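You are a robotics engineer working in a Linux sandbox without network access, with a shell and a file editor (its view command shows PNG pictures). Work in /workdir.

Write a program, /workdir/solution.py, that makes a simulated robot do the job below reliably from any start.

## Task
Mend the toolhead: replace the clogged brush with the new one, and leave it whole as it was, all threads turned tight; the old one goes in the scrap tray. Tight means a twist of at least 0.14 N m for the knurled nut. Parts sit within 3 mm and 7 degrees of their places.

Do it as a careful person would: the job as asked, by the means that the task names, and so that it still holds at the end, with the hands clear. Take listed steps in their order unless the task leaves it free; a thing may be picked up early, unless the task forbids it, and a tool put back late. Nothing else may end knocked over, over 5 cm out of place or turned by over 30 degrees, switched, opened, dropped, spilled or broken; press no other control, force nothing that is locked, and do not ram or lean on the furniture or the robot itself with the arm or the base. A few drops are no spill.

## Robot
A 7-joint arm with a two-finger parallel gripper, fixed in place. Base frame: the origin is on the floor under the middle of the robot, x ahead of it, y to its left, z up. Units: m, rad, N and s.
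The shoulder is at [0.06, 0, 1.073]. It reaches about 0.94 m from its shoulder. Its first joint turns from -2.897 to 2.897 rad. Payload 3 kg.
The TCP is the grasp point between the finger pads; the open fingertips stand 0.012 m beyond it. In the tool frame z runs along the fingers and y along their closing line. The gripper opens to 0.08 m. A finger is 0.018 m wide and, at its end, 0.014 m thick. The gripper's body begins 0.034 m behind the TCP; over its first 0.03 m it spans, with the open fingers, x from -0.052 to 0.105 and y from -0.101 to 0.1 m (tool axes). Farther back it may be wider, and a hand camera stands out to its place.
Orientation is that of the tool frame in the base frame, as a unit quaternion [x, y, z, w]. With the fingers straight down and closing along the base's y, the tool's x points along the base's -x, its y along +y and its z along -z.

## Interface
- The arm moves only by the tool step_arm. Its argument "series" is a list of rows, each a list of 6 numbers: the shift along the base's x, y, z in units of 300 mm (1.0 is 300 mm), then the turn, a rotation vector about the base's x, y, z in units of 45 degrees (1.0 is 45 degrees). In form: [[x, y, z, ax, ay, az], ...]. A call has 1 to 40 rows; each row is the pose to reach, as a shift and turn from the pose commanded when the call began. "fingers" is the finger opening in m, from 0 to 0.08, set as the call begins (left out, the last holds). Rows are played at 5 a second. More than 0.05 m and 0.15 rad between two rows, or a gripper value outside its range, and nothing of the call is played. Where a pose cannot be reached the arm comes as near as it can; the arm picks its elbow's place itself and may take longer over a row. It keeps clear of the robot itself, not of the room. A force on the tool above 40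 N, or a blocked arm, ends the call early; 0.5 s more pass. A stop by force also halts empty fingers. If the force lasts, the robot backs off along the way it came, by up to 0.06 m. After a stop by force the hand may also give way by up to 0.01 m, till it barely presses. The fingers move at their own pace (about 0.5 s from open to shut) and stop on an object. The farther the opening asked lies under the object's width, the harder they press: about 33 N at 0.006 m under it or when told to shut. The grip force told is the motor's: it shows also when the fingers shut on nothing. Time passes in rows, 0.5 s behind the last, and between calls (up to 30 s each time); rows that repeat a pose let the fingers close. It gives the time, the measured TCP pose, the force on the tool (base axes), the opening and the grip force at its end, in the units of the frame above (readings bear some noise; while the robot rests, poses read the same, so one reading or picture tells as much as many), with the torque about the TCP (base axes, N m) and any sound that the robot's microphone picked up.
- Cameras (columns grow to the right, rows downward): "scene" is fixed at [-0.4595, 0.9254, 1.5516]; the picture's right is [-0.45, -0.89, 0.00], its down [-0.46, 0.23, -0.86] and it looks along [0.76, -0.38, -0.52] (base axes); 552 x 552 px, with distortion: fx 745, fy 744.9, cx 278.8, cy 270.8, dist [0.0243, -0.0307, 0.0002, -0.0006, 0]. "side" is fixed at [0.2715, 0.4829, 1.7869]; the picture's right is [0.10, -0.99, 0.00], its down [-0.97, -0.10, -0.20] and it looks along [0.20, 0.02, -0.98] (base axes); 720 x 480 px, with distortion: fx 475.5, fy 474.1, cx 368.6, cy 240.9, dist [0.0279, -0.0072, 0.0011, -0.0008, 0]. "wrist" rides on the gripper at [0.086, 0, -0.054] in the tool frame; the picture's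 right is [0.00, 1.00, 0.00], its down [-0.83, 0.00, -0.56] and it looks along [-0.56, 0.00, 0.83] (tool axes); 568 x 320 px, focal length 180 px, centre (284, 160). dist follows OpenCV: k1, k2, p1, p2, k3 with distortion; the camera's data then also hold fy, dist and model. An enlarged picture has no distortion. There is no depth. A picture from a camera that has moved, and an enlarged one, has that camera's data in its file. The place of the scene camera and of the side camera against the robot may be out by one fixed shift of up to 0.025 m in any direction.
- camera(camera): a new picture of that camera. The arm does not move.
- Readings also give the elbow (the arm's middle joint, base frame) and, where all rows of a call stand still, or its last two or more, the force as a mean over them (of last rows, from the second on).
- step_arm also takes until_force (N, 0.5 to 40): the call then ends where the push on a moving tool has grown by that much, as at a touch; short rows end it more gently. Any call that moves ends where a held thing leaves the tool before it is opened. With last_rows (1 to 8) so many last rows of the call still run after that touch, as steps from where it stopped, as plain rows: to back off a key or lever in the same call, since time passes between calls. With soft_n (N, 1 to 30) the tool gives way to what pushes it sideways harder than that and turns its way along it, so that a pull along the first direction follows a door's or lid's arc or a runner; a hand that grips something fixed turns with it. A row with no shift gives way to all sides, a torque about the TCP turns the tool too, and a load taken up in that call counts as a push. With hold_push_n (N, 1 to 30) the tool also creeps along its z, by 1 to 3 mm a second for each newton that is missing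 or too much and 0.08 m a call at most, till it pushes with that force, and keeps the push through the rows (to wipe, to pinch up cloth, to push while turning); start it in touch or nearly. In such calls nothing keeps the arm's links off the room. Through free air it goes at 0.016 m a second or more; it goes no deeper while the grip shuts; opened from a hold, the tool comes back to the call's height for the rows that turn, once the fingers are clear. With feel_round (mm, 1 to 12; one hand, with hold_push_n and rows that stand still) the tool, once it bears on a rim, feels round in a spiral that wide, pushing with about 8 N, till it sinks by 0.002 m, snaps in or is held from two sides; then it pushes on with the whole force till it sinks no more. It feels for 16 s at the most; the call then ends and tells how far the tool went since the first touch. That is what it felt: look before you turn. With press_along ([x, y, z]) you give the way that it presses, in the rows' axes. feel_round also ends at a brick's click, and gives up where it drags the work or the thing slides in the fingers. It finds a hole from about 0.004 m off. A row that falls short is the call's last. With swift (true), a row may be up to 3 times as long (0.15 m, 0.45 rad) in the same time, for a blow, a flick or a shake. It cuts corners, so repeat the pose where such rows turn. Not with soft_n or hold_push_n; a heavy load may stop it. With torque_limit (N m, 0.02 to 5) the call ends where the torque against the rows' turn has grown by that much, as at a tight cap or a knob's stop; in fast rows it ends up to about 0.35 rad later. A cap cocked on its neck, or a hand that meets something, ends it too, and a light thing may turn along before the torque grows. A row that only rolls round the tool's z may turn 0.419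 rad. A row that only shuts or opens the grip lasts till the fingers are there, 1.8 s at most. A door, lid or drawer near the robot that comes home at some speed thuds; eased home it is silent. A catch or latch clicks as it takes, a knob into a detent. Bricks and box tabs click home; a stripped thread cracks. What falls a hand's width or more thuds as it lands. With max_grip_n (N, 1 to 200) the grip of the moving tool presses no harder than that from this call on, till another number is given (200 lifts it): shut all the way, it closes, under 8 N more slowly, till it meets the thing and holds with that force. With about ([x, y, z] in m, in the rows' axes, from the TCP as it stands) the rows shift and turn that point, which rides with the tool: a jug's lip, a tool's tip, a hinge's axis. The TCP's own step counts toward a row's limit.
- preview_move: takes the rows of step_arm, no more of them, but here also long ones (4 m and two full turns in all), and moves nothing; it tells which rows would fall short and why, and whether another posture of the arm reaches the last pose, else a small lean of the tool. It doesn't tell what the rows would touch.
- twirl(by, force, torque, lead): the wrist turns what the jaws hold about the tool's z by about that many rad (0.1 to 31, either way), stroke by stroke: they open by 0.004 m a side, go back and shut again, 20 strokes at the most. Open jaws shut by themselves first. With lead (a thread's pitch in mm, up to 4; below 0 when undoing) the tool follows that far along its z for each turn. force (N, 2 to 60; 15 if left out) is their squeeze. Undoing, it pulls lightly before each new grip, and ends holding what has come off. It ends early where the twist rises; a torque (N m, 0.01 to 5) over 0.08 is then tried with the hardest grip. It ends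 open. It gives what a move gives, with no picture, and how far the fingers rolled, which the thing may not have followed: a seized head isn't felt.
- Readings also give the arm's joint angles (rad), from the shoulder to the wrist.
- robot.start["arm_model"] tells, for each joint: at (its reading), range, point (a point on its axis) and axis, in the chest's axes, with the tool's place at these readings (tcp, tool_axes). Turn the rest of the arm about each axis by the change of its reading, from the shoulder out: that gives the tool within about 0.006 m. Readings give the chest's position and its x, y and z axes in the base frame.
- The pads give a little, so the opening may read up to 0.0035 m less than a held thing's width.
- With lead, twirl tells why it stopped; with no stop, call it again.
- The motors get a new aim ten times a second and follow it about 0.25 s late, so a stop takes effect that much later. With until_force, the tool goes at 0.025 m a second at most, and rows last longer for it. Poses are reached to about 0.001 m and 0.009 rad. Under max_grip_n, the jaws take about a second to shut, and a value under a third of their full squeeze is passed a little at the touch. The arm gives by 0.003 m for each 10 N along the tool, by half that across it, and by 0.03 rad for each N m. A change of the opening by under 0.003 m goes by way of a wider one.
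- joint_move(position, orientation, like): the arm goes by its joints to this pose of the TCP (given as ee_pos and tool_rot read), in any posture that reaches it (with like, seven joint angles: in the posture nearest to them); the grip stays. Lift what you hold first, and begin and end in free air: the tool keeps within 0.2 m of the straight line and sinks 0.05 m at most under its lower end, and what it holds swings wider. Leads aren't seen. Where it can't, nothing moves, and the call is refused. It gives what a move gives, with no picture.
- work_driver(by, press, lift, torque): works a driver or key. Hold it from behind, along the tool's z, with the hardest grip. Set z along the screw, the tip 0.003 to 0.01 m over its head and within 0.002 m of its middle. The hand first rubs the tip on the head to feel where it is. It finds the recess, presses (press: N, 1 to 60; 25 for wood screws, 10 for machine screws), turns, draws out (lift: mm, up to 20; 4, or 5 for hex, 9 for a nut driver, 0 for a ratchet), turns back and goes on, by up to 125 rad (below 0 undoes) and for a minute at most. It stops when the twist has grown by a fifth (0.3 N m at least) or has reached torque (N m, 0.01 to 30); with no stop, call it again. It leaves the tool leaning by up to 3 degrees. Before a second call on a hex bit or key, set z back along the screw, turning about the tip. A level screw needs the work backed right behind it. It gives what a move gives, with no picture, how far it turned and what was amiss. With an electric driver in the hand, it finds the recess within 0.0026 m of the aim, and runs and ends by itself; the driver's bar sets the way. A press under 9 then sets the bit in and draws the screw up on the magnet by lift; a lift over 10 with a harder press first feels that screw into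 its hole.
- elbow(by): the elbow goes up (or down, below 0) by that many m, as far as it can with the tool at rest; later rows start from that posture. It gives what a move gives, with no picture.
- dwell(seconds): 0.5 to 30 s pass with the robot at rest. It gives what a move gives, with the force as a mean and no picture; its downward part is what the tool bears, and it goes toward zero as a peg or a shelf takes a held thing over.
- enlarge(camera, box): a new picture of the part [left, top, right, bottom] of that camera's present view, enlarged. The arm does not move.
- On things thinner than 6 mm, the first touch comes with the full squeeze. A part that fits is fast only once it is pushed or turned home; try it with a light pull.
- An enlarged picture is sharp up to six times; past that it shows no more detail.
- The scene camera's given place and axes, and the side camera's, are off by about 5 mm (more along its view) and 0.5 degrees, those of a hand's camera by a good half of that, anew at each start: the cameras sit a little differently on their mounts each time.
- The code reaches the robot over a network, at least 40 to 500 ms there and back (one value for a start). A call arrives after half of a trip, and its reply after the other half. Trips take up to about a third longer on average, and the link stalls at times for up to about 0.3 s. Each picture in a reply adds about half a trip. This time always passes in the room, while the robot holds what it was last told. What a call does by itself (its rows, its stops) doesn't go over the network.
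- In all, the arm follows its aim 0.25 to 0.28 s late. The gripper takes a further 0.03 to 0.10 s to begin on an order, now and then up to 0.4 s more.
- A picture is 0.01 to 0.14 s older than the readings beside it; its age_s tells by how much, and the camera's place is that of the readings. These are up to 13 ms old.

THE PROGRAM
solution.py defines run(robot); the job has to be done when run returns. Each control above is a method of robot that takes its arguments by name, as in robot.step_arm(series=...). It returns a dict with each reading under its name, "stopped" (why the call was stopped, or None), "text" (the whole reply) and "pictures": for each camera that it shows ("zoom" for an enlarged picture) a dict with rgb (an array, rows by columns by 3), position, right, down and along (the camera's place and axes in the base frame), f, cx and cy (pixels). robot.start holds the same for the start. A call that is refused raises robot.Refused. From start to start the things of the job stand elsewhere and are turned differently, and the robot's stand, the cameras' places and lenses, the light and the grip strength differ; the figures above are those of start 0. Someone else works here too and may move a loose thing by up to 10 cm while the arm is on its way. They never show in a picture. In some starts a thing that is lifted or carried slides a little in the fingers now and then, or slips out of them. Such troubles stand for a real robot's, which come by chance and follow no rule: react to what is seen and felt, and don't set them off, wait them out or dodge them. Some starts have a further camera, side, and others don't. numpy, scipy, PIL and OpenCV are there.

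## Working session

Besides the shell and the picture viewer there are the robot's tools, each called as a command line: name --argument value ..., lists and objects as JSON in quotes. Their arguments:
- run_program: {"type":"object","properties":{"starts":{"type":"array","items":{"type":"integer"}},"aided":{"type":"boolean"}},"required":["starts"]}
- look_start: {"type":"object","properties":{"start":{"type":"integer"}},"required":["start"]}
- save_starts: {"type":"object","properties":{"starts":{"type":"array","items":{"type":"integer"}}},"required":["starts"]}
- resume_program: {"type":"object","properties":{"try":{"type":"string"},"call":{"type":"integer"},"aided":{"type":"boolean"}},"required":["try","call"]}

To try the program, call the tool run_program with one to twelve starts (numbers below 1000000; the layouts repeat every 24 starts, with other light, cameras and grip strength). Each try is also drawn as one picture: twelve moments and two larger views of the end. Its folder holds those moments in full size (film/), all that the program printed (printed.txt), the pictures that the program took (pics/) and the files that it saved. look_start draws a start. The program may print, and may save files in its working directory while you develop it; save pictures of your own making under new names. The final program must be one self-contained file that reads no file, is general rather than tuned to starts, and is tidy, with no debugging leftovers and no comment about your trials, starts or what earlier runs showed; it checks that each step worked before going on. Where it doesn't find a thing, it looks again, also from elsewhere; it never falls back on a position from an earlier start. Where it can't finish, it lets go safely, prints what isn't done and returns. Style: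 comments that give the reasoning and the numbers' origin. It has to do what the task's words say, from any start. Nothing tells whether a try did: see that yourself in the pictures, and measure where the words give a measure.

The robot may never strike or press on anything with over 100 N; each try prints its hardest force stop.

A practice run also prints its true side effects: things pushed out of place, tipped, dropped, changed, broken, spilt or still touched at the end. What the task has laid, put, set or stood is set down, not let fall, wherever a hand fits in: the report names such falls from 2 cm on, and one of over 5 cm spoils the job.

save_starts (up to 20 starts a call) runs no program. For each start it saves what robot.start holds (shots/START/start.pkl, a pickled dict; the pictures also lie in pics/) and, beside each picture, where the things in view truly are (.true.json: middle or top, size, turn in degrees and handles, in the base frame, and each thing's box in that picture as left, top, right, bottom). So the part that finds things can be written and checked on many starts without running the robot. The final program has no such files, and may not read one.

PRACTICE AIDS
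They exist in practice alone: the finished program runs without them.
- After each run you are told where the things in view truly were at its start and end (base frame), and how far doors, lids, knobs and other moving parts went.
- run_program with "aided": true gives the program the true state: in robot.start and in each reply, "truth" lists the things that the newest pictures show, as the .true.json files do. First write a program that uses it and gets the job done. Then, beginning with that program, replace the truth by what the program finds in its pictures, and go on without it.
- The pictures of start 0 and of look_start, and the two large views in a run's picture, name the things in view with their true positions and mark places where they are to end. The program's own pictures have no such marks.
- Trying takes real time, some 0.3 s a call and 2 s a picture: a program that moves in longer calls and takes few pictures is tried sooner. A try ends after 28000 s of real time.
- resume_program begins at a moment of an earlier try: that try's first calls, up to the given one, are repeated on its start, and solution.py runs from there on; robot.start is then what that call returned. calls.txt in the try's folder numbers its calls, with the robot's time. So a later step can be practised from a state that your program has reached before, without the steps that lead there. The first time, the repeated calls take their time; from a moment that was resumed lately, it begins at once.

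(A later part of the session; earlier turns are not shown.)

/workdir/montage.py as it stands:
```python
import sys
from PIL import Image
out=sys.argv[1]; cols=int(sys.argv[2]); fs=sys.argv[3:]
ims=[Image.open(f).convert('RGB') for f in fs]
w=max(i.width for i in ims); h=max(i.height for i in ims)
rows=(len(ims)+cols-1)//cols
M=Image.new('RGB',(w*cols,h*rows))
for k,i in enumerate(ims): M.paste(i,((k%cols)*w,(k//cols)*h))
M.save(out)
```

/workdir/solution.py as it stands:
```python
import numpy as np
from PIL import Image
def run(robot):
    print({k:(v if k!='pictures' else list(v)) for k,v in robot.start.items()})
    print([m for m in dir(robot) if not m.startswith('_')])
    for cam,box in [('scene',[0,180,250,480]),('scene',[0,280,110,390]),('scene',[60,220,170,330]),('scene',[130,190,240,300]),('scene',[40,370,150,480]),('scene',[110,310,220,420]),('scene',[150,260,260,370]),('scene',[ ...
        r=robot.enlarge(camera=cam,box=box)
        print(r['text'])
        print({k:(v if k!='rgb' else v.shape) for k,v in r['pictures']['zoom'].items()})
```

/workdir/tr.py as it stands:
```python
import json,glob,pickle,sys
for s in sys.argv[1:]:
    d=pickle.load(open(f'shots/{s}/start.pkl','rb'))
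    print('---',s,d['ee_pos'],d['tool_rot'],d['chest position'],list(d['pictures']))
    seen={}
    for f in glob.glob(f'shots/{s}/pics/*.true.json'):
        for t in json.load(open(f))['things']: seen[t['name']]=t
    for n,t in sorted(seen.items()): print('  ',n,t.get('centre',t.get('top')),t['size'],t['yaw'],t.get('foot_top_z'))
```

View /tmp/v/a.png

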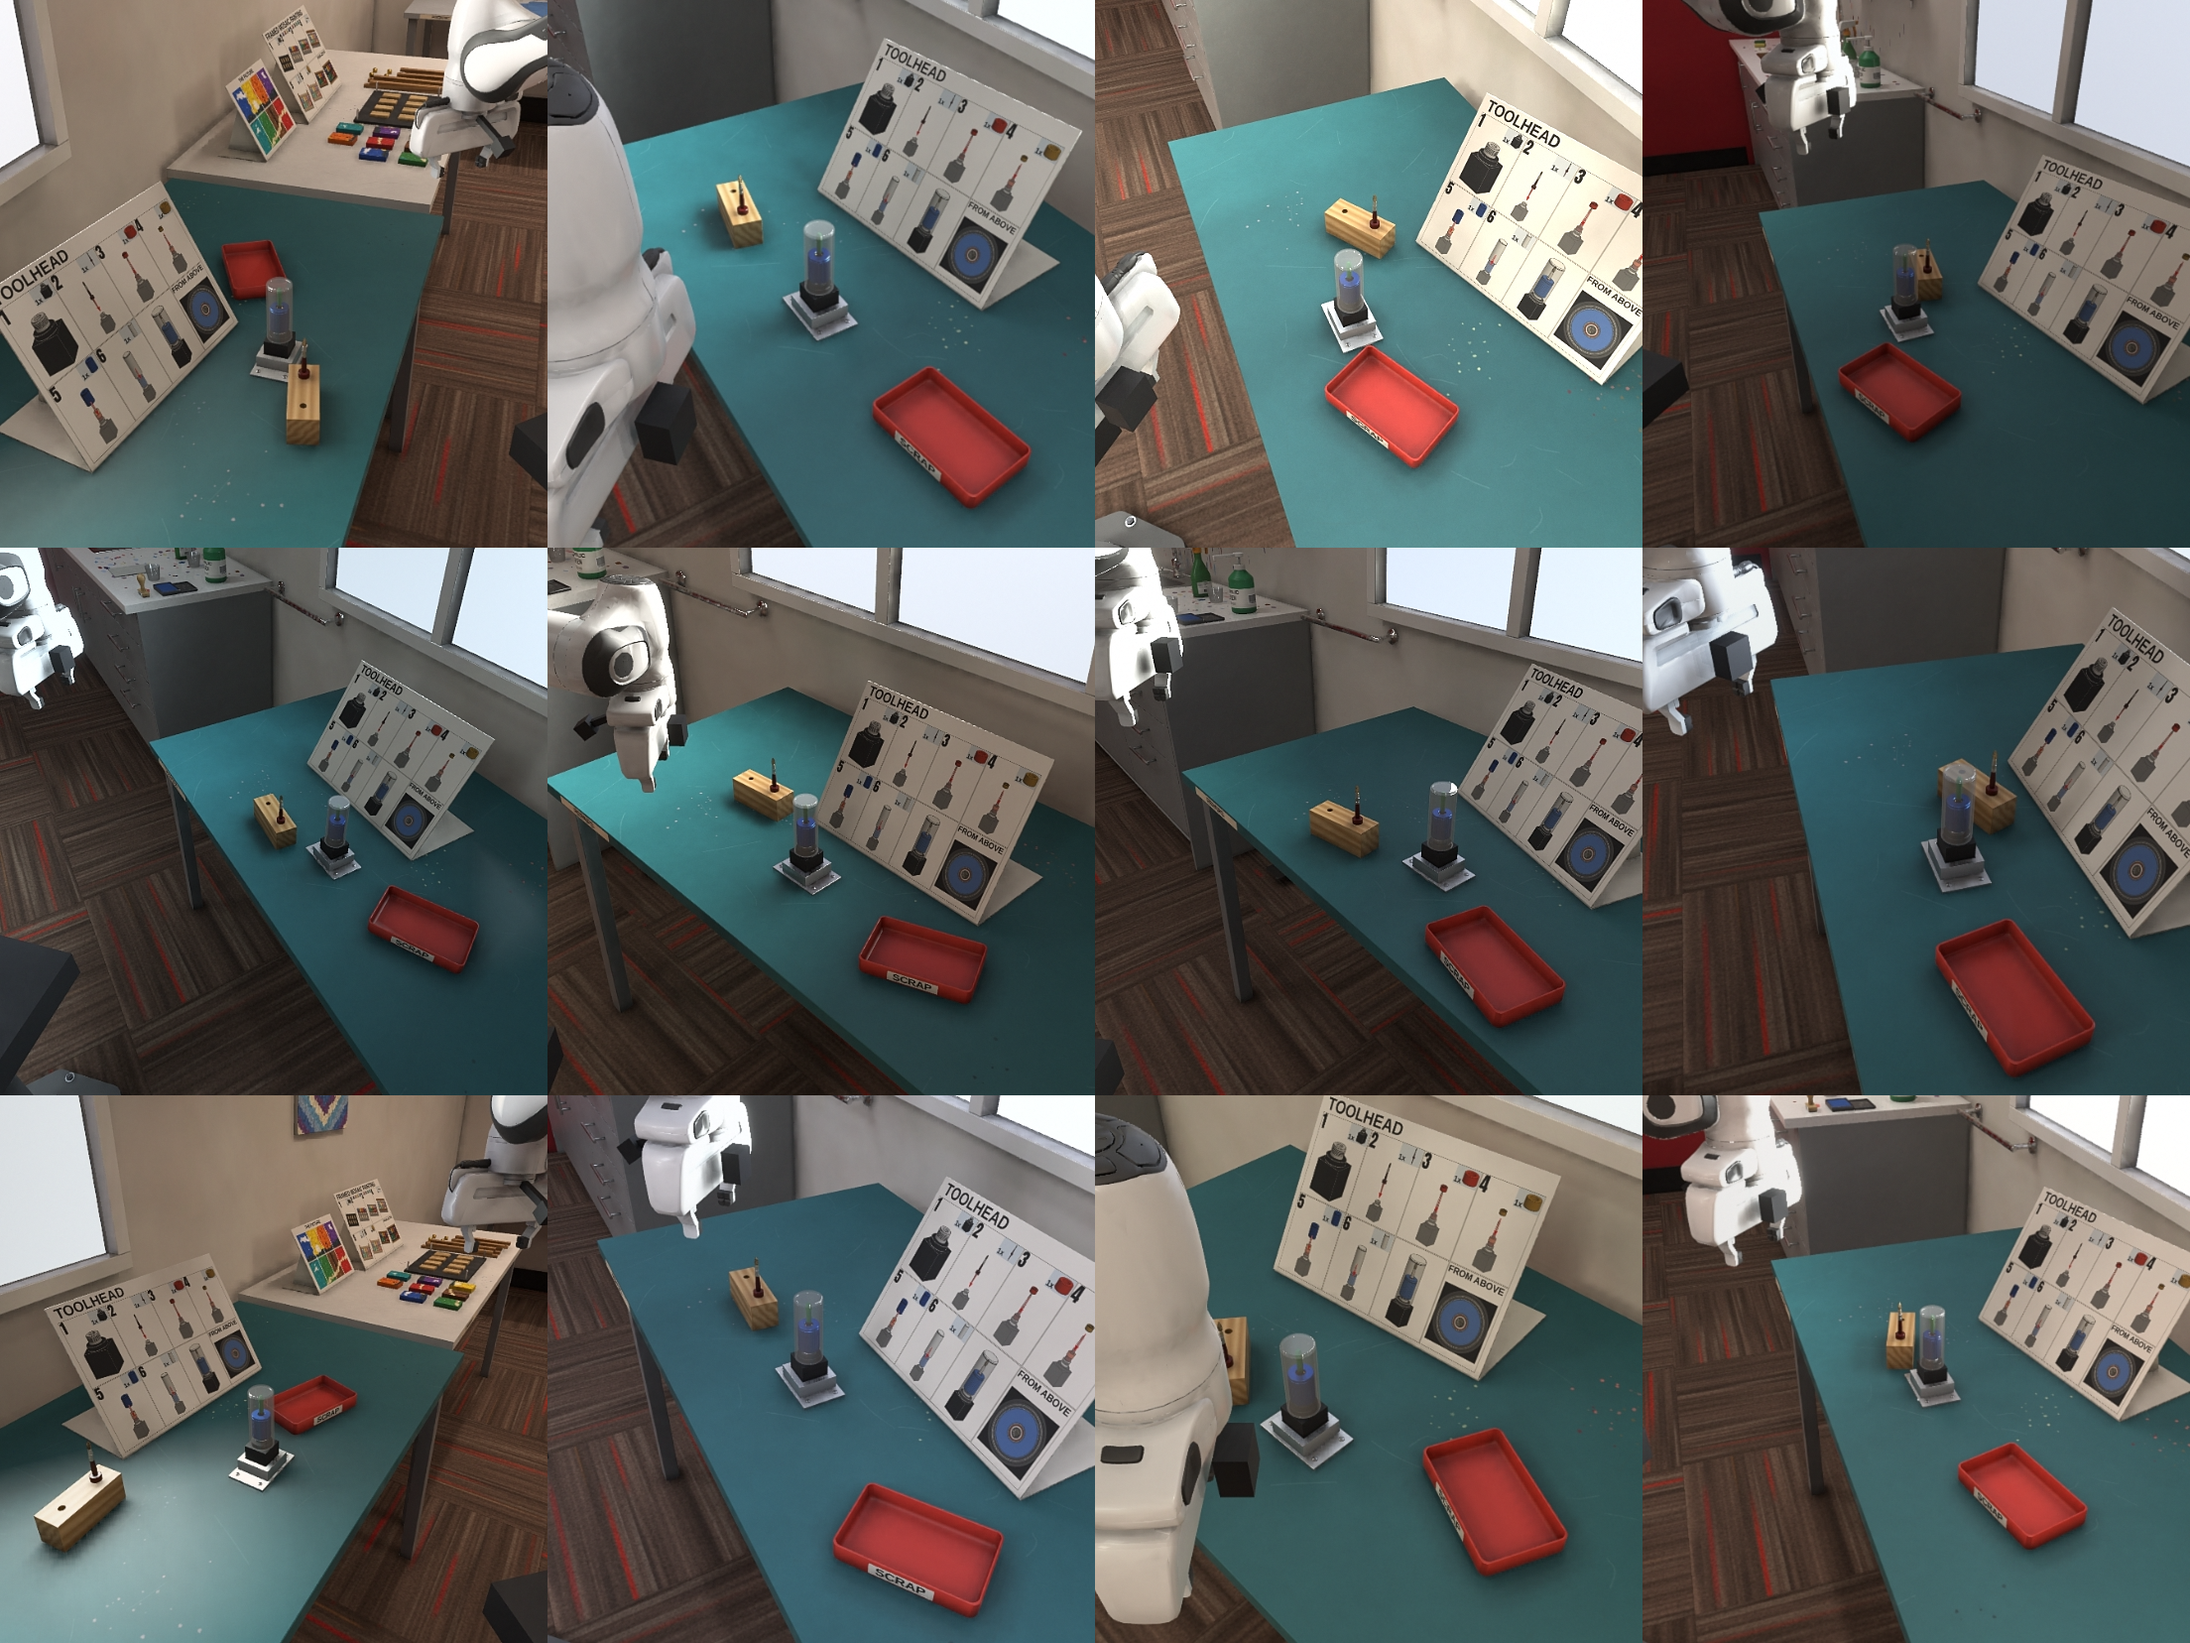

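View /tmp/v/b.png

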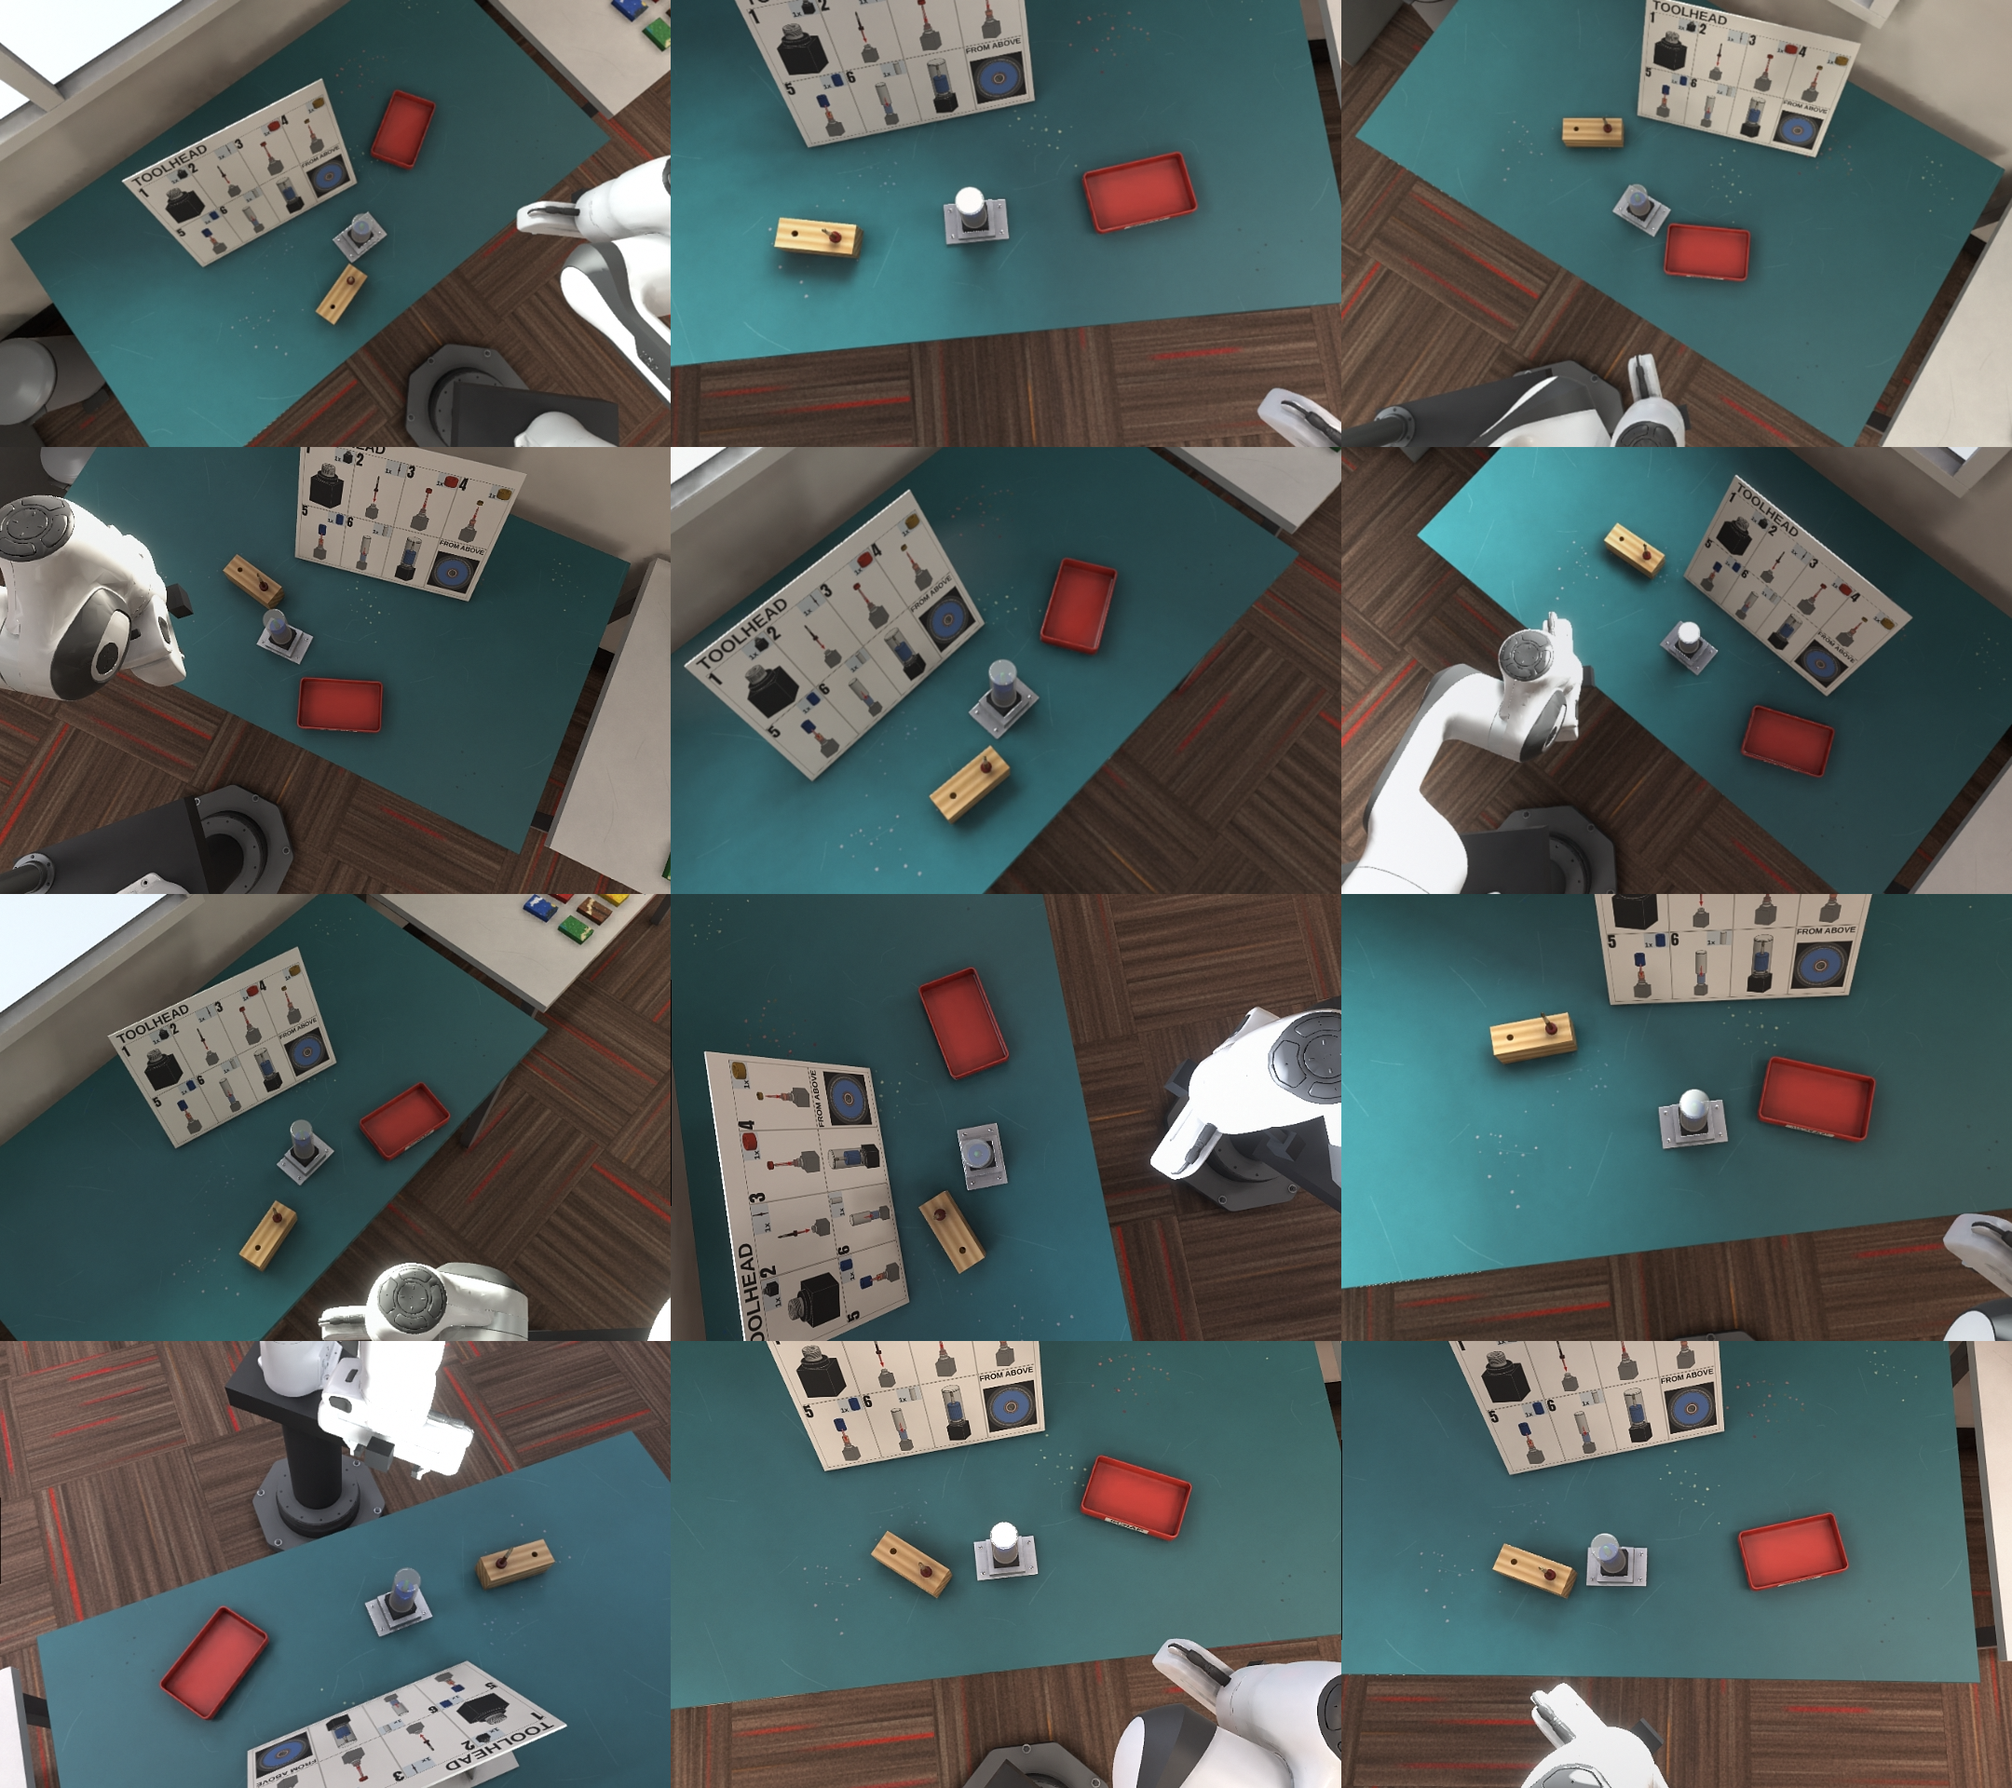

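```bash
cd /workdir
cat > lib.py <<'EOF'
import numpy as np, cv2
from scipy.spatial.transform import Rotation as Rot
np.set_printoptions(precision=4, suppress=True, linewidth=200)
def down(yaw, tilt=0.0):
    return Rot.from_euler('z', yaw) * Rot.from_euler('y', tilt) * Rot.from_quat([0,1,0,0])
class Arm:
    def __init__(s, robot):
        s.robot=robot; s.r=robot.start; s.truth={}; s.note(robot.start)
    def note(s, r):
        if 'ee_pos' in r: s.r=r
        for t in r.get('truth',[]) or []: s.truth[t['name']]=t
        return r
    @property
    def p(s): return np.array(s.r['ee_pos'])
    @property
    def R(s): return Rot.from_quat(s.r['tool_rot'])
    def show(s, tag=''):
        r=s.r
        print(tag,'t',r['t'],'p',r['ee_pos'],'F',r['ft_force'],'T',r['wrist_torque'],'w',r['grip_width'],r['grip_force'],'stop',r['stopped'], {k:v for k,v in r.items() if k not in ('stopped','text','t','ee_pos','tool_rot','ft_force','wrist_torque','grip_width','grip_force','joint angles','elbow','chest position','chest axes','truth','pictures','arm_model')})
    def step(s, rows, **k):
        rows=[[float(x) for x in list(np.array(r[:3])/0.3)+list(np.array(r[3:])/(np.pi/4))] for r in rows]
        return s.note(s.robot.step_arm(series=rows, **k))
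    def shift(s, d, w=(0,0,0), step=0.04, astep=0.13, hold=0, **k):
        d=np.array(d,float); w=np.array(w,float)
        n=int(max(1,np.ceil(np.linalg.norm(d)/step),np.ceil(np.linalg.norm(w)/astep)))
        assert n<=40
        return s.step([np.r_[d,w]*i/n for i in range(1,n+1)]+[np.r_[d,w]]*hold, **k)
    def goto(s, p, R=None, **k):
        w=(R*s.R.inv()).as_rotvec() if R is not None else np.zeros(3)
        return s.shift(np.array(p)-s.p, w, **k)
    def fine(s,p,R,n=3):
        for i in range(n):
            s.goto(p,R)
            e=s.p-p; ea=(s.R*R.inv()).as_rotvec()
            print('   err mm',e*1e3,'mrad',ea*1e3)
            if np.linalg.norm(e)<2e-4 and np.linalg.norm(ea)<2e-3: break
    def grip(s,w,n=3,**k):
        return s.step([np.zeros(6)]*n, fingers=w, **k)
    def zoom(s,cam,P,half):
        pic=s.note(s.robot.camera(camera=cam))['pictures'][cam] if cam=='wrist' else s.robot.start['pictures'][cam]
        u,v,z=proj(pic,P); h=half*pic['f']/z
        H,W=pic['rgb'].shape[:2]
        return s.note(s.robot.enlarge(camera=cam,box=[int(max(0,u-h)),int(max(0,v-h)),int(min(W,u+h)),int(min(H,v+h))]))['pictures']['zoom']
def proj(pic,P):
    d=np.array(P)-pic['position']; z=d@pic['along']
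    return pic['cx']+pic['f']*(d@pic['right'])/z, pic['cy']+pic['f']*(d@pic['down'])/z, z
EOF
cat > e1.py <<'EOF'
def run(robot):
    a=Arm(robot)
    c=np.array(a.truth['storage cap']['centre']); x,y=c[:2]
    R=down(np.pi/4)
    r=a.goto([x,y,1.0],R); a.show(); print(r['text'], list(r['pictures']))
    a.fine(np.array([x,y,0.96]),R)
    a.zoom('wrist',[x,y,0.85],0.07)
    a.fine(np.array([x,y,0.885]),R)
    a.show()
    a.grip(0.0); a.show('grip')
    a.zoom('scene',[x,y,0.89],0.12)
    for i in range(10):
        a.shift([0,0,0.0015],hold=2); a.show('up')
    a.shift([0,0,0.1],step=0.01); a.show('up')
    a.zoom('scene',[x,y,0.84],0.06)
    a.zoom('wrist',[x,y,0.85],0.06)
    print(a.truth)
EOF
cat lib.py e1.py > solution.py
```

```text
(no output)
```

run_program --starts '[2]' --aided true

```text
start 2: the program ran to its end; ended at 30 s after 25 calls; force stops 0; side effects: pen body was pushed out of place; pen guard is still touched; picture: runs/003_start2/film.png
truly, at the start (base frame, m): new brush middle [0.406, 0.696, 0.806], turned -13.0 degrees; knurled nut middle [0.438, 0.509, 0.834], turned -45.0 degrees; storage cap middle [0.438, 0.509, 0.849], turned -45.0 degrees; clogged brush middle [0.438, 0.509, 0.832], turned -45.0 degrees; scrap tray top [0.559, 0.382, 0.744], turned -18.0 degrees
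truly, at the end (base frame, m): new brush middle [0.406, 0.696, 0.806], turned -13.0 degrees; knurled nut middle [0.438, 0.509, 0.949], turned -45.0 degrees; storage cap middle [0.438, 0.509, 0.964], turned -45.0 degrees; clogged brush middle [0.438, 0.509, 0.947], turned -45.0 degrees; scrap tray top [0.559, 0.382, 0.744], turned -18.0 degrees; toolhead body middle [0.438, 0.509, 0.898], turned -45.0 degrees; scrap tray middle [0.559, 0.382, 0.755], turned -18.0 degrees; brush block middle [0.372, 0.704, 0.766], turned -13.0 degrees; leaflet middle [0.708, 0.722, 0.873], turned -27.0 degrees
438 24.9 stop None {'mean force': [0.23, -0.2, -2.63], "joints allow a turn about the tool's z of": [2.443, -4.363]}
up t 22.1 p [0.4382, 0.5103, 0.894] F [0.3, 0.4, -2.2] T [-0.01, 0.0, -0.01] w 0.0438 24.7 stop None {'mean force': [0.39, 0.45, -2.4], "joints allow a turn about the tool's z of": [2.443, -4.363]}
up t 23.4 p [0.4384, 0.5103, 0.8953] F [0.3, 0.2, -3.1] T [0.01, 0.02, 0.01] w 0.0438 24.9 stop None {'mean force': [-0.15, -0.36, -2.43], "joints allow a turn about the tool's z of": [2.443, -4.363]}
up t 24.8 p [0.4382, 0.5102, 0.8978] F [-0.1, 0.5, -2.9] T [0.03, 0.0, -0.01] w 0.0438 24.6 stop None {'mean force': [-0.26, 0.25, -2.42], "joints allow a turn about the tool's z of": [2.443, -4.363]}
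up t 26.2 p [0.4382, 0.5102, 0.8987] F [0.0, 0.4, -2.1] T [0.01, -0.01, 0.02] w 0.0438 25.2 stop None {'mean force': [-0.06, 0.06, -2.8], "joints allow a turn about the tool's z of": [2.443, -4.363]}
up t 29.0 p [0.4382, 0.5091, 0.9992] F [0.8, -0.6, -3.2] T [-0.01, 0.01, -0.03] w 0.0438 25.0 stop None {"joints allow a turn about the tool's z of": [1.92, -4.363]}
{'new brush': {'name': 'new brush', 'centre': [0.406, 0.696, 0.806], 'size': [0.019, 0.019, 0.124], 'yaw': -13.0, 'tilt': 0, 'foot_top_z': [0.744, 0.868]}, 'knurled nut': {'name': 'knurled nut', 'centre': [0.438, 0.509, 0.949], 'size': [0.032, 0.032, 0.044], 'yaw': -45.0, 'tilt': 0, 'foot_top_z': [0.927, 0.971]}, 'storage cap': {'name': 'storage cap', 'centre': [0.438, 0.509, 0.964], 'size': [0.044, 0.044, 0.109], 'yaw': -45.0, 'tilt': 0, 'foot_top_z': [0.909, 1.018]}, 'clogged brush': {'name': 'clogged brush', 'centre': [0.438, 0.509, 0.947], 'size': [0.019, 0.019, 0.124], 'yaw': -45.0, 'tilt': 0, 'foot_top_z': [0.885, 1.009]}, 'scrap tray': {'name': 'scrap tray', 'centre': [0.559, 0.382, 0.755], 'size': [0.18, 0.11, 0.03], 'yaw': -18.0, 'tilt': 0, 'foot_top_z': [0.74, 0.77]}, 'toolhead body': {'name': 'toolhead body', 'centre': [0.438, 0.509, 0.898], 'size': [0.044, 0.044, 0.07], 'yaw': -45.0, 'tilt': 0, 'foot_top_z': [0.863, 0.933]}, 'brush block': {'name': 'brush block', 'centre': [0.372, 0.704, 0.766], 'size': [0.13, 0.05, 0.052], 'yaw': -13.0, 'tilt': 0, 'foot_top_z': [0.74, 0.792]}, 'leaflet': {'name': 'leaflet', 'centre': [0.708, 0.722, 0.873], 'size': [0.42, 0.193, 0.265], 'yaw': -27.0, 'tilt': 0, 'foot_top_z': [0.74, 1.005]}, 'brass sleeve': {'name': 'brass sleeve', 'centre': [0.438, 0.509, 0.961], 'size': [0.021, 0.021, 0.012], 'yaw': -45.0, 'tilt': 0, 'foot_top_z': [0.954, 0.967]}}
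```

```bash
cd /workdir; cut -c1-200 runs/003_start2/printed.txt | head -50; ls runs/003_start2/pics; cat runs/003_start2/calls.txt | cut -c1-150 | head -8;  python3 montage.py /tmp/v/a.png 2 runs/003_start2/pics/*zoom.png
```

```text
 t 3.2 p [0.4374, 0.5099, 1.0012] F [-0.2, 0.7, 0.4] T [0.01, 0.01, 0.01] w 0.0801 0.0 stop None {"joints allow a turn about the tool's z of": [1.92, -4.363]}
t: 3.2
ee_pos: [0.4374, 0.5099, 1.0012]
tool_rot: [-0.383, 0.924, 0.0, -0.001]
ft_force: [-0.2, 0.7, 0.4]
wrist_torque: [0.01, 0.01, 0.01]
grip_width: 0.0801
grip_force: 0.0
joint angles: [0.621, 0.344, 0.346, 1.815, -0.134, 1.009, 0.236]
elbow: [0.1878, 0.1252, 1.3416]
joints allow a turn about the tool's z of: [1.92, -4.363]
chest position: [0.0, 0.0, 1.0729]
chest axes: [[1.0, 0.0001, 0.0], [-0.0001, 1.0, 0.0], [0.0, 0.0, 1.0]] []
   err mm [ 0.   0.2 -0.9] mrad [-2.6135  1.0826 -1.3552]
   err mm [ 0.   0.1 -0.8] mrad [-2.6135  1.0826 -1.3552]
   err mm [ 0.5 -0.9  0.2] mrad [ 3.0619 -7.3921 -1.3552]
   err mm [-0.7 -0.7  1.8] mrad [6.3081 0.4483 4.9532]
   err mm [ 0.7 -0.5 -1.4] mrad [-2.9301 -3.3784 -5.8158]
   err mm [ 0.2  0.7 -0.4] mrad [-5.6741  8.4727  4.9532]
 t 10.2 p [0.4382, 0.5097, 0.8846] F [0.4, 0.7, -0.1] T [0.03, -0.01, -0.02] w 0.0801 0.1 stop None {"joints allow a turn about the tool's z of": [2.443, -4.363]}
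grip t 12.0 p [0.4384, 0.5096, 0.8846] F [0.1, 0.4, 0.9] T [-0.02, 0.03, 0.02] w 0.0438 25.0 stop None {'mean force': [0.25, -0.15, 0.25], "joints allow a turn about the tool's z of": [2.443, -4.363]}
up t 13.8 p [0.438, 0.51, 0.8858] F [0.4, 1.1, -2.6] T [-0.02, 0.01, 0.03] w 0.0438 25.0 stop None {'mean force': [0.03, -0.14, -2.56], "joints allow a turn about the tool's z of": [2.443, -4.363]}
up t 15.2 p [0.4381, 0.5101, 0.887] F [0.0, -1.2, -3.0] T [-0.03, -0.02, -0.01] w 0.0438 25.2 stop None {'mean force': [0.04, 0.11, -2.7], "joints allow a turn about the tool's z of": [2.443, -4.363]}
up t 16.6 p [0.4379, 0.5104, 0.8885] F [0.5, -1.3, -3.3] T [-0.07, -0.1, -0.01] w 0.0438 25.1 stop None {'mean force': [0.68, -0.62, -2.37], "joints allow a turn about the tool's z of": [2.443, -4.363
up t 17.9 p [0.438, 0.5103, 0.8899] F [0.3, -0.9, -2.9] T [-0.05, -0.05, 0.01] w 0.0438 25.0 stop None {'mean force': [0.68, -0.37, -2.93], "joints allow a turn about the tool's z of": [2.443, -4.363]
up t 19.3 p [0.4381, 0.5102, 0.8909] F [1.1, 0.3, -2.1] T [-0.05, -0.02, 0.02] w 0.0438 25.0 stop None {'mean force': [0.47, -0.41, -3.07], "joints allow a turn about the tool's z of": [2.443, -4.363]
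up t 20.7 p [0.4381, 0.5104, 0.8925] F [-0.6, 0.4, -2.1] T [0.02, 0.0, 0.03] w 0.0438 24.9 stop None {'mean force': [0.23, -0.2, -2.63], "joints allow a turn about the tool's z of": [2.443, -4.363]}
up t 22.1 p [0.4382, 0.5103, 0.894] F [0.3, 0.4, -2.2] T [-0.01, 0.0, -0.01] w 0.0438 24.7 stop None {'mean force': [0.39, 0.45, -2.4], "joints allow a turn about the tool's z of": [2.443, -4.363]}
up t 23.4 p [0.4384, 0.5103, 0.8953] F [0.3, 0.2, -3.1] T [0.01, 0.02, 0.01] w 0.0438 24.9 stop None {'mean force': [-0.15, -0.36, -2.43], "joints allow a turn about the tool's z of": [2.443, -4.363]}
up t 24.8 p [0.4382, 0.5102, 0.8978] F [-0.1, 0.5, -2.9] T [0.03, 0.0, -0.01] w 0.0438 24.6 stop None {'mean force': [-0.26, 0.25, -2.42], "joints allow a turn about the tool's z of": [2.443, -4.363]}
up t 26.2 p [0.4382, 0.5102, 0.8987] F [0.0, 0.4, -2.1] T [0.01, -0.01, 0.02] w 0.0438 25.2 stop None {'mean force': [-0.06, 0.06, -2.8], "joints allow a turn about the tool's z of": [2.443, -4.363]}
up t 29.0 p [0.4382, 0.5091, 0.9992] F [0.8, -0.6, -3.2] T [-0.01, 0.01, -0.03] w 0.0438 25.0 stop None {"joints allow a turn about the tool's z of": [1.92, -4.363]}
{'new brush': {'name': 'new brush', 'centre': [0.406, 0.696, 0.806], 'size': [0.019, 0.019, 0.124], 'yaw': -13.0, 'tilt': 0, 'foot_top_z': [0.744, 0.868]}, 'knurled nut': {'name': 'knurled nut', 'cent
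000_scene.json
000_scene.png
000_side.json
000_side.png
000_wrist.json
000_wrist.png
006_wrist.json
006_wrist.png
007_zoom.json
007_zoom.png
013_zoom.json
013_zoom.png
028_zoom.json
028_zoom.png
029_wrist.json
029_wrist.png
030_zoom.json
030_zoom.png
1 3.2 s step_arm
2 4.4 s step_arm
3 5.4 s step_arm
4 6.4 s step_arm
5 6.6 s camera
6 7.0 s enlarge
7 8.3 s step_arm
8 9.3 s step_arm
```

View /tmp/v/a.png

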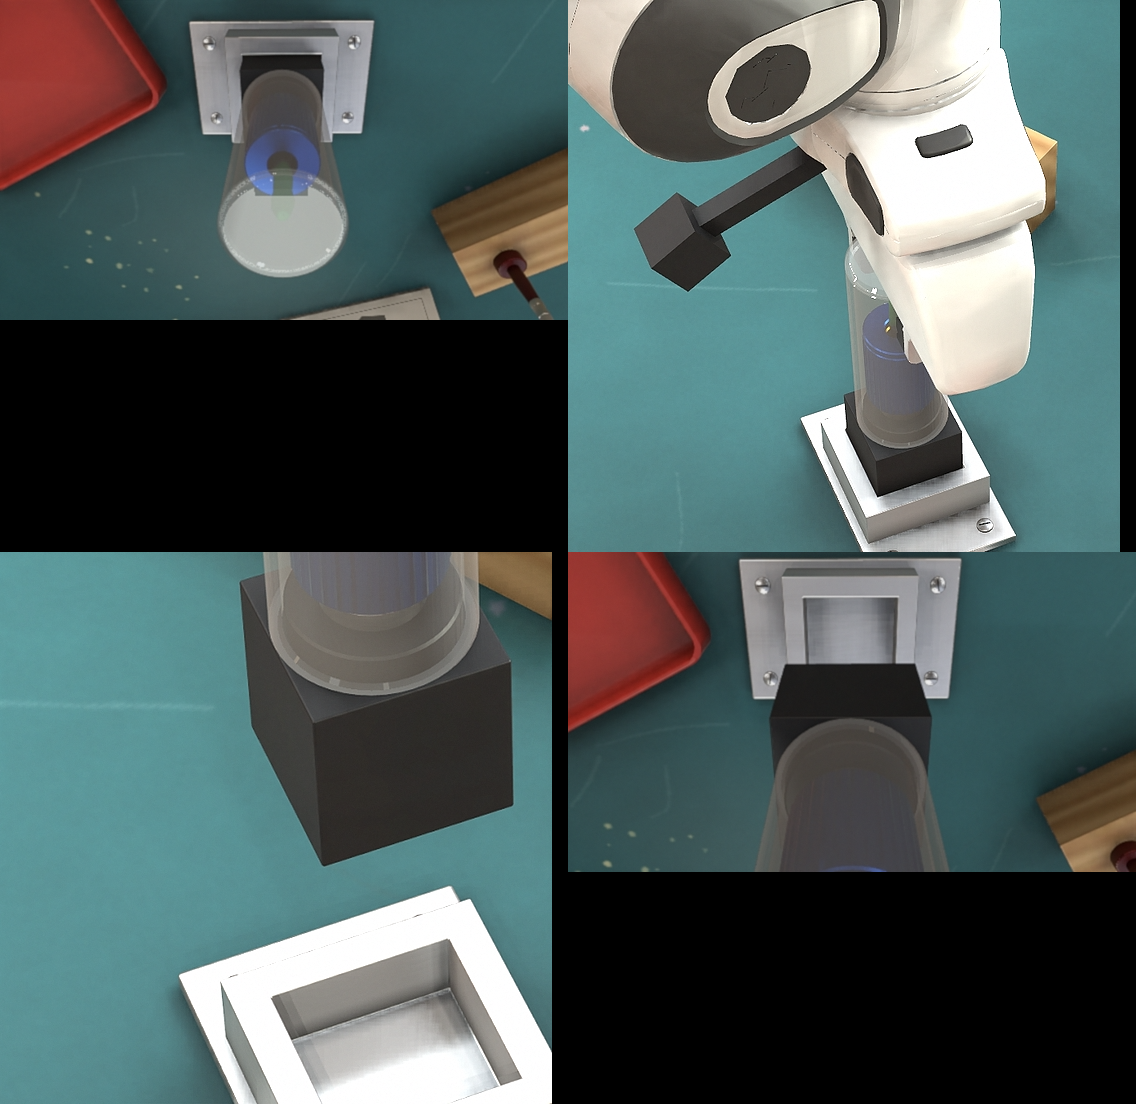

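```bash
cd /workdir; sed -n 9,16p runs/003_start2/calls.txt; sed -i "s/'pictures','arm_model')})/'pictures','arm_model',\"joints allow a turn about the tool's z of\")})/" lib.py; cat > e1.py <<'EOF'
def run(robot):
    a=Arm(robot)
    for i in range(12):
        a.shift([0,0,0],[0,0,0.05],hold=2,torque_limit=0.6); a.show('tw')
        print('   ',a.R.as_euler('zyx')[0], {k:(t['yaw'],t['centre'][2]) for k,t in a.truth.items() if 'centre' in t and k in('storage cap','toolhead body')})
    for i in range(3):
        a.shift([0,0,0.002],hold=2); a.show('up')
    a.shift([0,0,0.01],hold=2); a.show('up')
EOF
cat lib.py e1.py > solution.py
```

```text
9 10.2 s step_arm
10 12.0 s step_arm
11 12.3 s enlarge
12 13.8 s step_arm
13 15.2 s step_arm
14 16.6 s step_arm
15 17.9 s step_arm
16 19.3 s step_arm
```

resume_program --try "003_start2" --call 11 --aided true

```text
start 2: the program ran to its end; ended at 34 s after 16 calls; force stops 0; side effects: pen guard is still touched; picture: runs/004_start2/film.png
truly, at the start (base frame, m): new brush middle [0.406, 0.696, 0.806], turned -13.0 degrees; knurled nut middle [0.438, 0.509, 0.834], turned -45.0 degrees; storage cap middle [0.438, 0.509, 0.849], turned -45.0 degrees; clogged brush middle [0.438, 0.509, 0.832], turned -45.0 degrees; scrap tray top [0.559, 0.382, 0.744], turned -18.0 degrees
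truly, at the end (base frame, m): new brush middle [0.406, 0.696, 0.806], turned -13.0 degrees; brass sleeve middle [0.438, 0.509, 0.846], turned -44.0 degrees; knurled nut middle [0.438, 0.509, 0.834], turned -44.0 degrees; storage cap middle [0.438, 0.511, 0.865], turned -11.0 degrees; clogged brush middle [0.438, 0.509, 0.832], turned -44.0 degrees; scrap tray top [0.559, 0.382, 0.744], turned -18.0 degrees; toolhead body middle [0.438, 0.509, 0.783], turned -44.0 degrees; scrap tray middle [0.559, 0.382, 0.755], turned -18.0 degrees; brush block middle [0.372, 0.704, 0.766], turned -13.0 degrees; leaflet middle [0.708, 0.722, 0.873], turned -27.0 degrees
2, 0.01, 0.0] w 0.0436 25.0 stop None {'mean force': [0.34, -0.27, 2.59]}
    2.1561435670951314 {'storage cap': (-34.0, 0.85), 'toolhead body': (-44.0, 0.783)}
tw t 18.9 p [0.4383, 0.5101, 0.8851] F [0.9, -0.8, 2.9] T [-0.11, -0.04, -0.01] w 0.0436 25.1 stop None {'mean force': [0.67, -1.0, 3.41]}
    2.103290481077573 {'storage cap': (-31.0, 0.85), 'toolhead body': (-44.0, 0.783)}
tw t 20.2 p [0.4383, 0.5102, 0.8851] F [0.9, -0.4, 3.9] T [0.0, 0.02, 0.04] w 0.0436 25.3 stop None {'mean force': [0.12, -0.53, 3.48]}
    2.052166029707887 {'storage cap': (-28.0, 0.85), 'toolhead body': (-44.0, 0.783)}
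tw t 21.6 p [0.4382, 0.5102, 0.8851] F [0.8, 0.0, 3.5] T [0.01, 0.01, 0.05] w 0.0436 25.0 stop None {'mean force': [0.24, -0.28, 2.88]}
    2.0038373252146178 {'storage cap': (-25.0, 0.85), 'toolhead body': (-44.0, 0.783)}
tw t 23.0 p [0.4381, 0.5102, 0.8851] F [0.4, 0.1, 3.1] T [-0.02, -0.01, 0.03] w 0.0436 24.7 stop None {'mean force': [0.3, -0.33, 2.73]}
    1.9506097196633392 {'storage cap': (-22.0, 0.85), 'toolhead body': (-44.0, 0.783)}
tw t 24.4 p [0.4381, 0.5102, 0.8851] F [-0.3, -0.4, 3.3] T [-0.01, 0.04, 0.0] w 0.0436 25.4 stop None {'mean force': [0.31, -0.18, 2.99]}
    1.9073634759711817 {'storage cap': (-20.0, 0.85), 'toolhead body': (-44.0, 0.783)}
tw t 25.7 p [0.438, 0.5102, 0.8851] F [0.3, -0.3, 3.1] T [-0.02, 0.03, 0.01] w 0.0436 24.5 stop None {'mean force': [0.49, -0.37, 3.16]}
    1.8501840935884828 {'storage cap': (-16.0, 0.85), 'toolhead body': (-44.0, 0.783)}
tw t 27.1 p [0.4379, 0.5102, 0.8851] F [0.5, -0.2, 3.1] T [0.01, 0.02, -0.01] w 0.0436 24.3 stop None {'mean force': [0.48, -0.04, 3.52]}
    1.7989846768441007 {'storage cap': (-13.0, 0.85), 'toolhead body': (-44.0, 0.783)}
tw t 28.5 p [0.438, 0.51, 0.8851] F [0.6, -0.2, 3.9] T [0.01, 0.02, 0.0] w 0.0436 25.0 stop None {'mean force': [0.36, -0.51, 3.71]}
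    1.7549318962262241 {'storage cap': (-11.0, 0.85), 'toolhead body': (-44.0, 0.783)}
up t 29.9 p [0.4378, 0.5098, 0.8861] F [0.1, 0.3, 0.0] T [0.02, 0.0, 0.0] w 0.0436 24.8 stop None {'mean force': [0.14, 0.3, 0.12]}
up t 31.2 p [0.4377, 0.5099, 0.8886] F [-0.5, -0.5, -1.3] T [0.01, -0.01, 0.0] w 0.0436 24.7 stop None {'mean force': [0.09, 0.06, -0.25]}
up t 32.6 p [0.438, 0.5098, 0.8905] F [-0.4, -0.7, 0.3] T [-0.01, -0.02, -0.01] w 0.0436 24.8 stop None {'mean force': [0.11, 0.35, -0.32]}
up t 34.0 p [0.4373, 0.5107, 0.9008] F [0.5, -0.2, -0.3] T [0.02, 0.01, -0.03] w 0.0436 24.5 stop None {'mean force': [-0.31, 0.07, -0.27]}
```

```bash
cd /workdir; head -10 runs/004_start2/printed.txt | cut -c1-200; cat runs/004_start2/calls.txt | tail -18
```

```text
tw t 13.4 p [0.4381, 0.5101, 0.8851] F [0.4, -0.8, 1.6] T [-0.03, -0.01, -0.02] w 0.0436 25.0 stop None {'mean force': [-0.13, -0.97, 1.93], 'heard': 'pop'}
    2.3073717325914833 {'storage cap': (-42.0, 0.85), 'toolhead body': (-44.0, 0.783)}
tw t 14.8 p [0.4381, 0.5101, 0.8851] F [-1.5, -0.5, 2.8] T [-0.01, 0.02, 0.02] w 0.0436 24.7 stop None {'mean force': [0.21, -0.16, 2.23]}
    2.2527493850144906 {'storage cap': (-39.0, 0.85), 'toolhead body': (-44.0, 0.783)}
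tw t 16.1 p [0.4382, 0.5101, 0.8851] F [0.6, -0.8, 2.6] T [0.01, 0.03, 0.01] w 0.0436 24.5 stop None {'mean force': [0.33, -0.47, 2.42]}
    2.206243751062283 {'storage cap': (-37.0, 0.85), 'toolhead body': (-44.0, 0.783)}
tw t 17.5 p [0.4382, 0.5102, 0.8851] F [0.7, -0.6, 2.4] T [-0.02, 0.01, 0.0] w 0.0436 25.0 stop None {'mean force': [0.34, -0.27, 2.59]}
    2.1561435670951314 {'storage cap': (-34.0, 0.85), 'toolhead body': (-44.0, 0.783)}
tw t 18.9 p [0.4383, 0.5101, 0.8851] F [0.9, -0.8, 2.9] T [-0.11, -0.04, -0.01] w 0.0436 25.1 stop None {'mean force': [0.67, -1.0, 3.41]}
    2.103290481077573 {'storage cap': (-31.0, 0.85), 'toolhead body': (-44.0, 0.783)}
10 11.7 s step_arm
11 11.8 s enlarge
12 13.4 s step_arm
13 14.8 s step_arm
14 16.1 s step_arm
15 17.5 s step_arm
16 18.9 s step_arm
17 20.2 s step_arm
18 21.6 s step_arm
19 23.0 s step_arm
20 24.4 s step_arm
21 25.7 s step_arm
22 27.1 s step_arm
23 28.5 s step_arm
24 29.9 s step_arm
25 31.2 s step_arm
26 32.6 s step_arm
27 34.0 s step_arm
```

```bash
cd /workdir
cat > e1.py <<'EOF'
def run(robot):
    a=Arm(robot)
    x,y=0.438,0.509; R=down(np.pi/4)
    a.goto([x,y,1.01],R,step=0.02); a.show('up')
    a.zoom('scene',[x,y,0.84],0.06)
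    a.goto([0.26,0.58,1.01],R); a.goto([0.26,0.58,0.84],R)
    a.shift([0,0,-0.02],step=0.002,until_force=3); a.show('down')
    a.grip(0.07); a.shift([0,0,0.12])
    a.goto([x,y,0.95],R); a.goto([x,y,0.90],R); 
    a.zoom('wrist',[x,y,0.85],0.05)
    a.grip(0.05)
    a.goto([x,y,0.87],R);a.show()
    a.shift([0,0,-0.02],step=0.001,until_force=2); a.show('palm')
    a.zoom('scene',[x,y,0.86],0.04)
    a.zoom('wrist',[x,y,0.86],0.05)
    print(a.truth['clogged brush'])
EOF
cat lib.py e1.py > solution.py
```

```text
(no output)
```

resume_program --try "004_start2" --call 27 --aided true

```text
start 2: the program crashed; ended at 36 s after 1 calls; force stops 0; side effects: pen guard is still touched; picture: runs/005_start2/film.png
truly, at the start (base frame, m): new brush middle [0.406, 0.696, 0.806], turned -13.0 degrees; knurled nut middle [0.438, 0.509, 0.834], turned -45.0 degrees; storage cap middle [0.438, 0.509, 0.849], turned -45.0 degrees; clogged brush middle [0.438, 0.509, 0.832], turned -45.0 degrees; scrap tray top [0.559, 0.382, 0.744], turned -18.0 degrees
truly, at the end (base frame, m): new brush middle [0.406, 0.696, 0.806], turned -13.0 degrees; knurled nut middle [0.438, 0.509, 0.834], turned -44.0 degrees; storage cap middle [0.438, 0.507, 0.975], turned -45.0 degrees; clogged brush middle [0.438, 0.509, 0.832], turned -44.0 degrees; scrap tray top [0.559, 0.382, 0.744], turned -18.0 degrees; toolhead body middle [0.438, 0.509, 0.783], turned -44.0 degrees; scrap tray middle [0.559, 0.382, 0.755], turned -18.0 degrees; brush block middle [0.372, 0.704, 0.766], turned -13.0 degrees; leaflet middle [0.708, 0.722, 0.873], turned -27.0 degrees
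up t 35.6 p [0.4379, 0.5065, 1.0108] F [-0.6, -0.2, -0.4] T [0.02, 0.0, -0.02] w 0.0435 25.0 stop None {}
Traceback (most recent call last):
  File "solution.py", line 51, in run
    a.zoom('scene',[x,y,0.84],0.06)
    ~~~~~~^^^^^^^^^^^^^^^^^^^^^^^^^
  File "solution.py", line 40, in zoom
    pic=s.note(s.robot.camera(camera=cam))['pictures'][cam] if cam=='wrist' else s.robot.start['pictures'][cam]
                                                                                 ~~~~~~~~~~~~~~~~~~~~~~~~~^^^^^
KeyError: 'scene'
```

```bash
cd /workdir; python3 - <<'EOF'
s=open('lib.py').read()
s=s.replace("if cam=='wrist' else s.robot.start['pictures'][cam]","")
open('lib.py','w').write(s)
EOF
cat lib.py e1.py > solution.py
```

```text
(no output)
```

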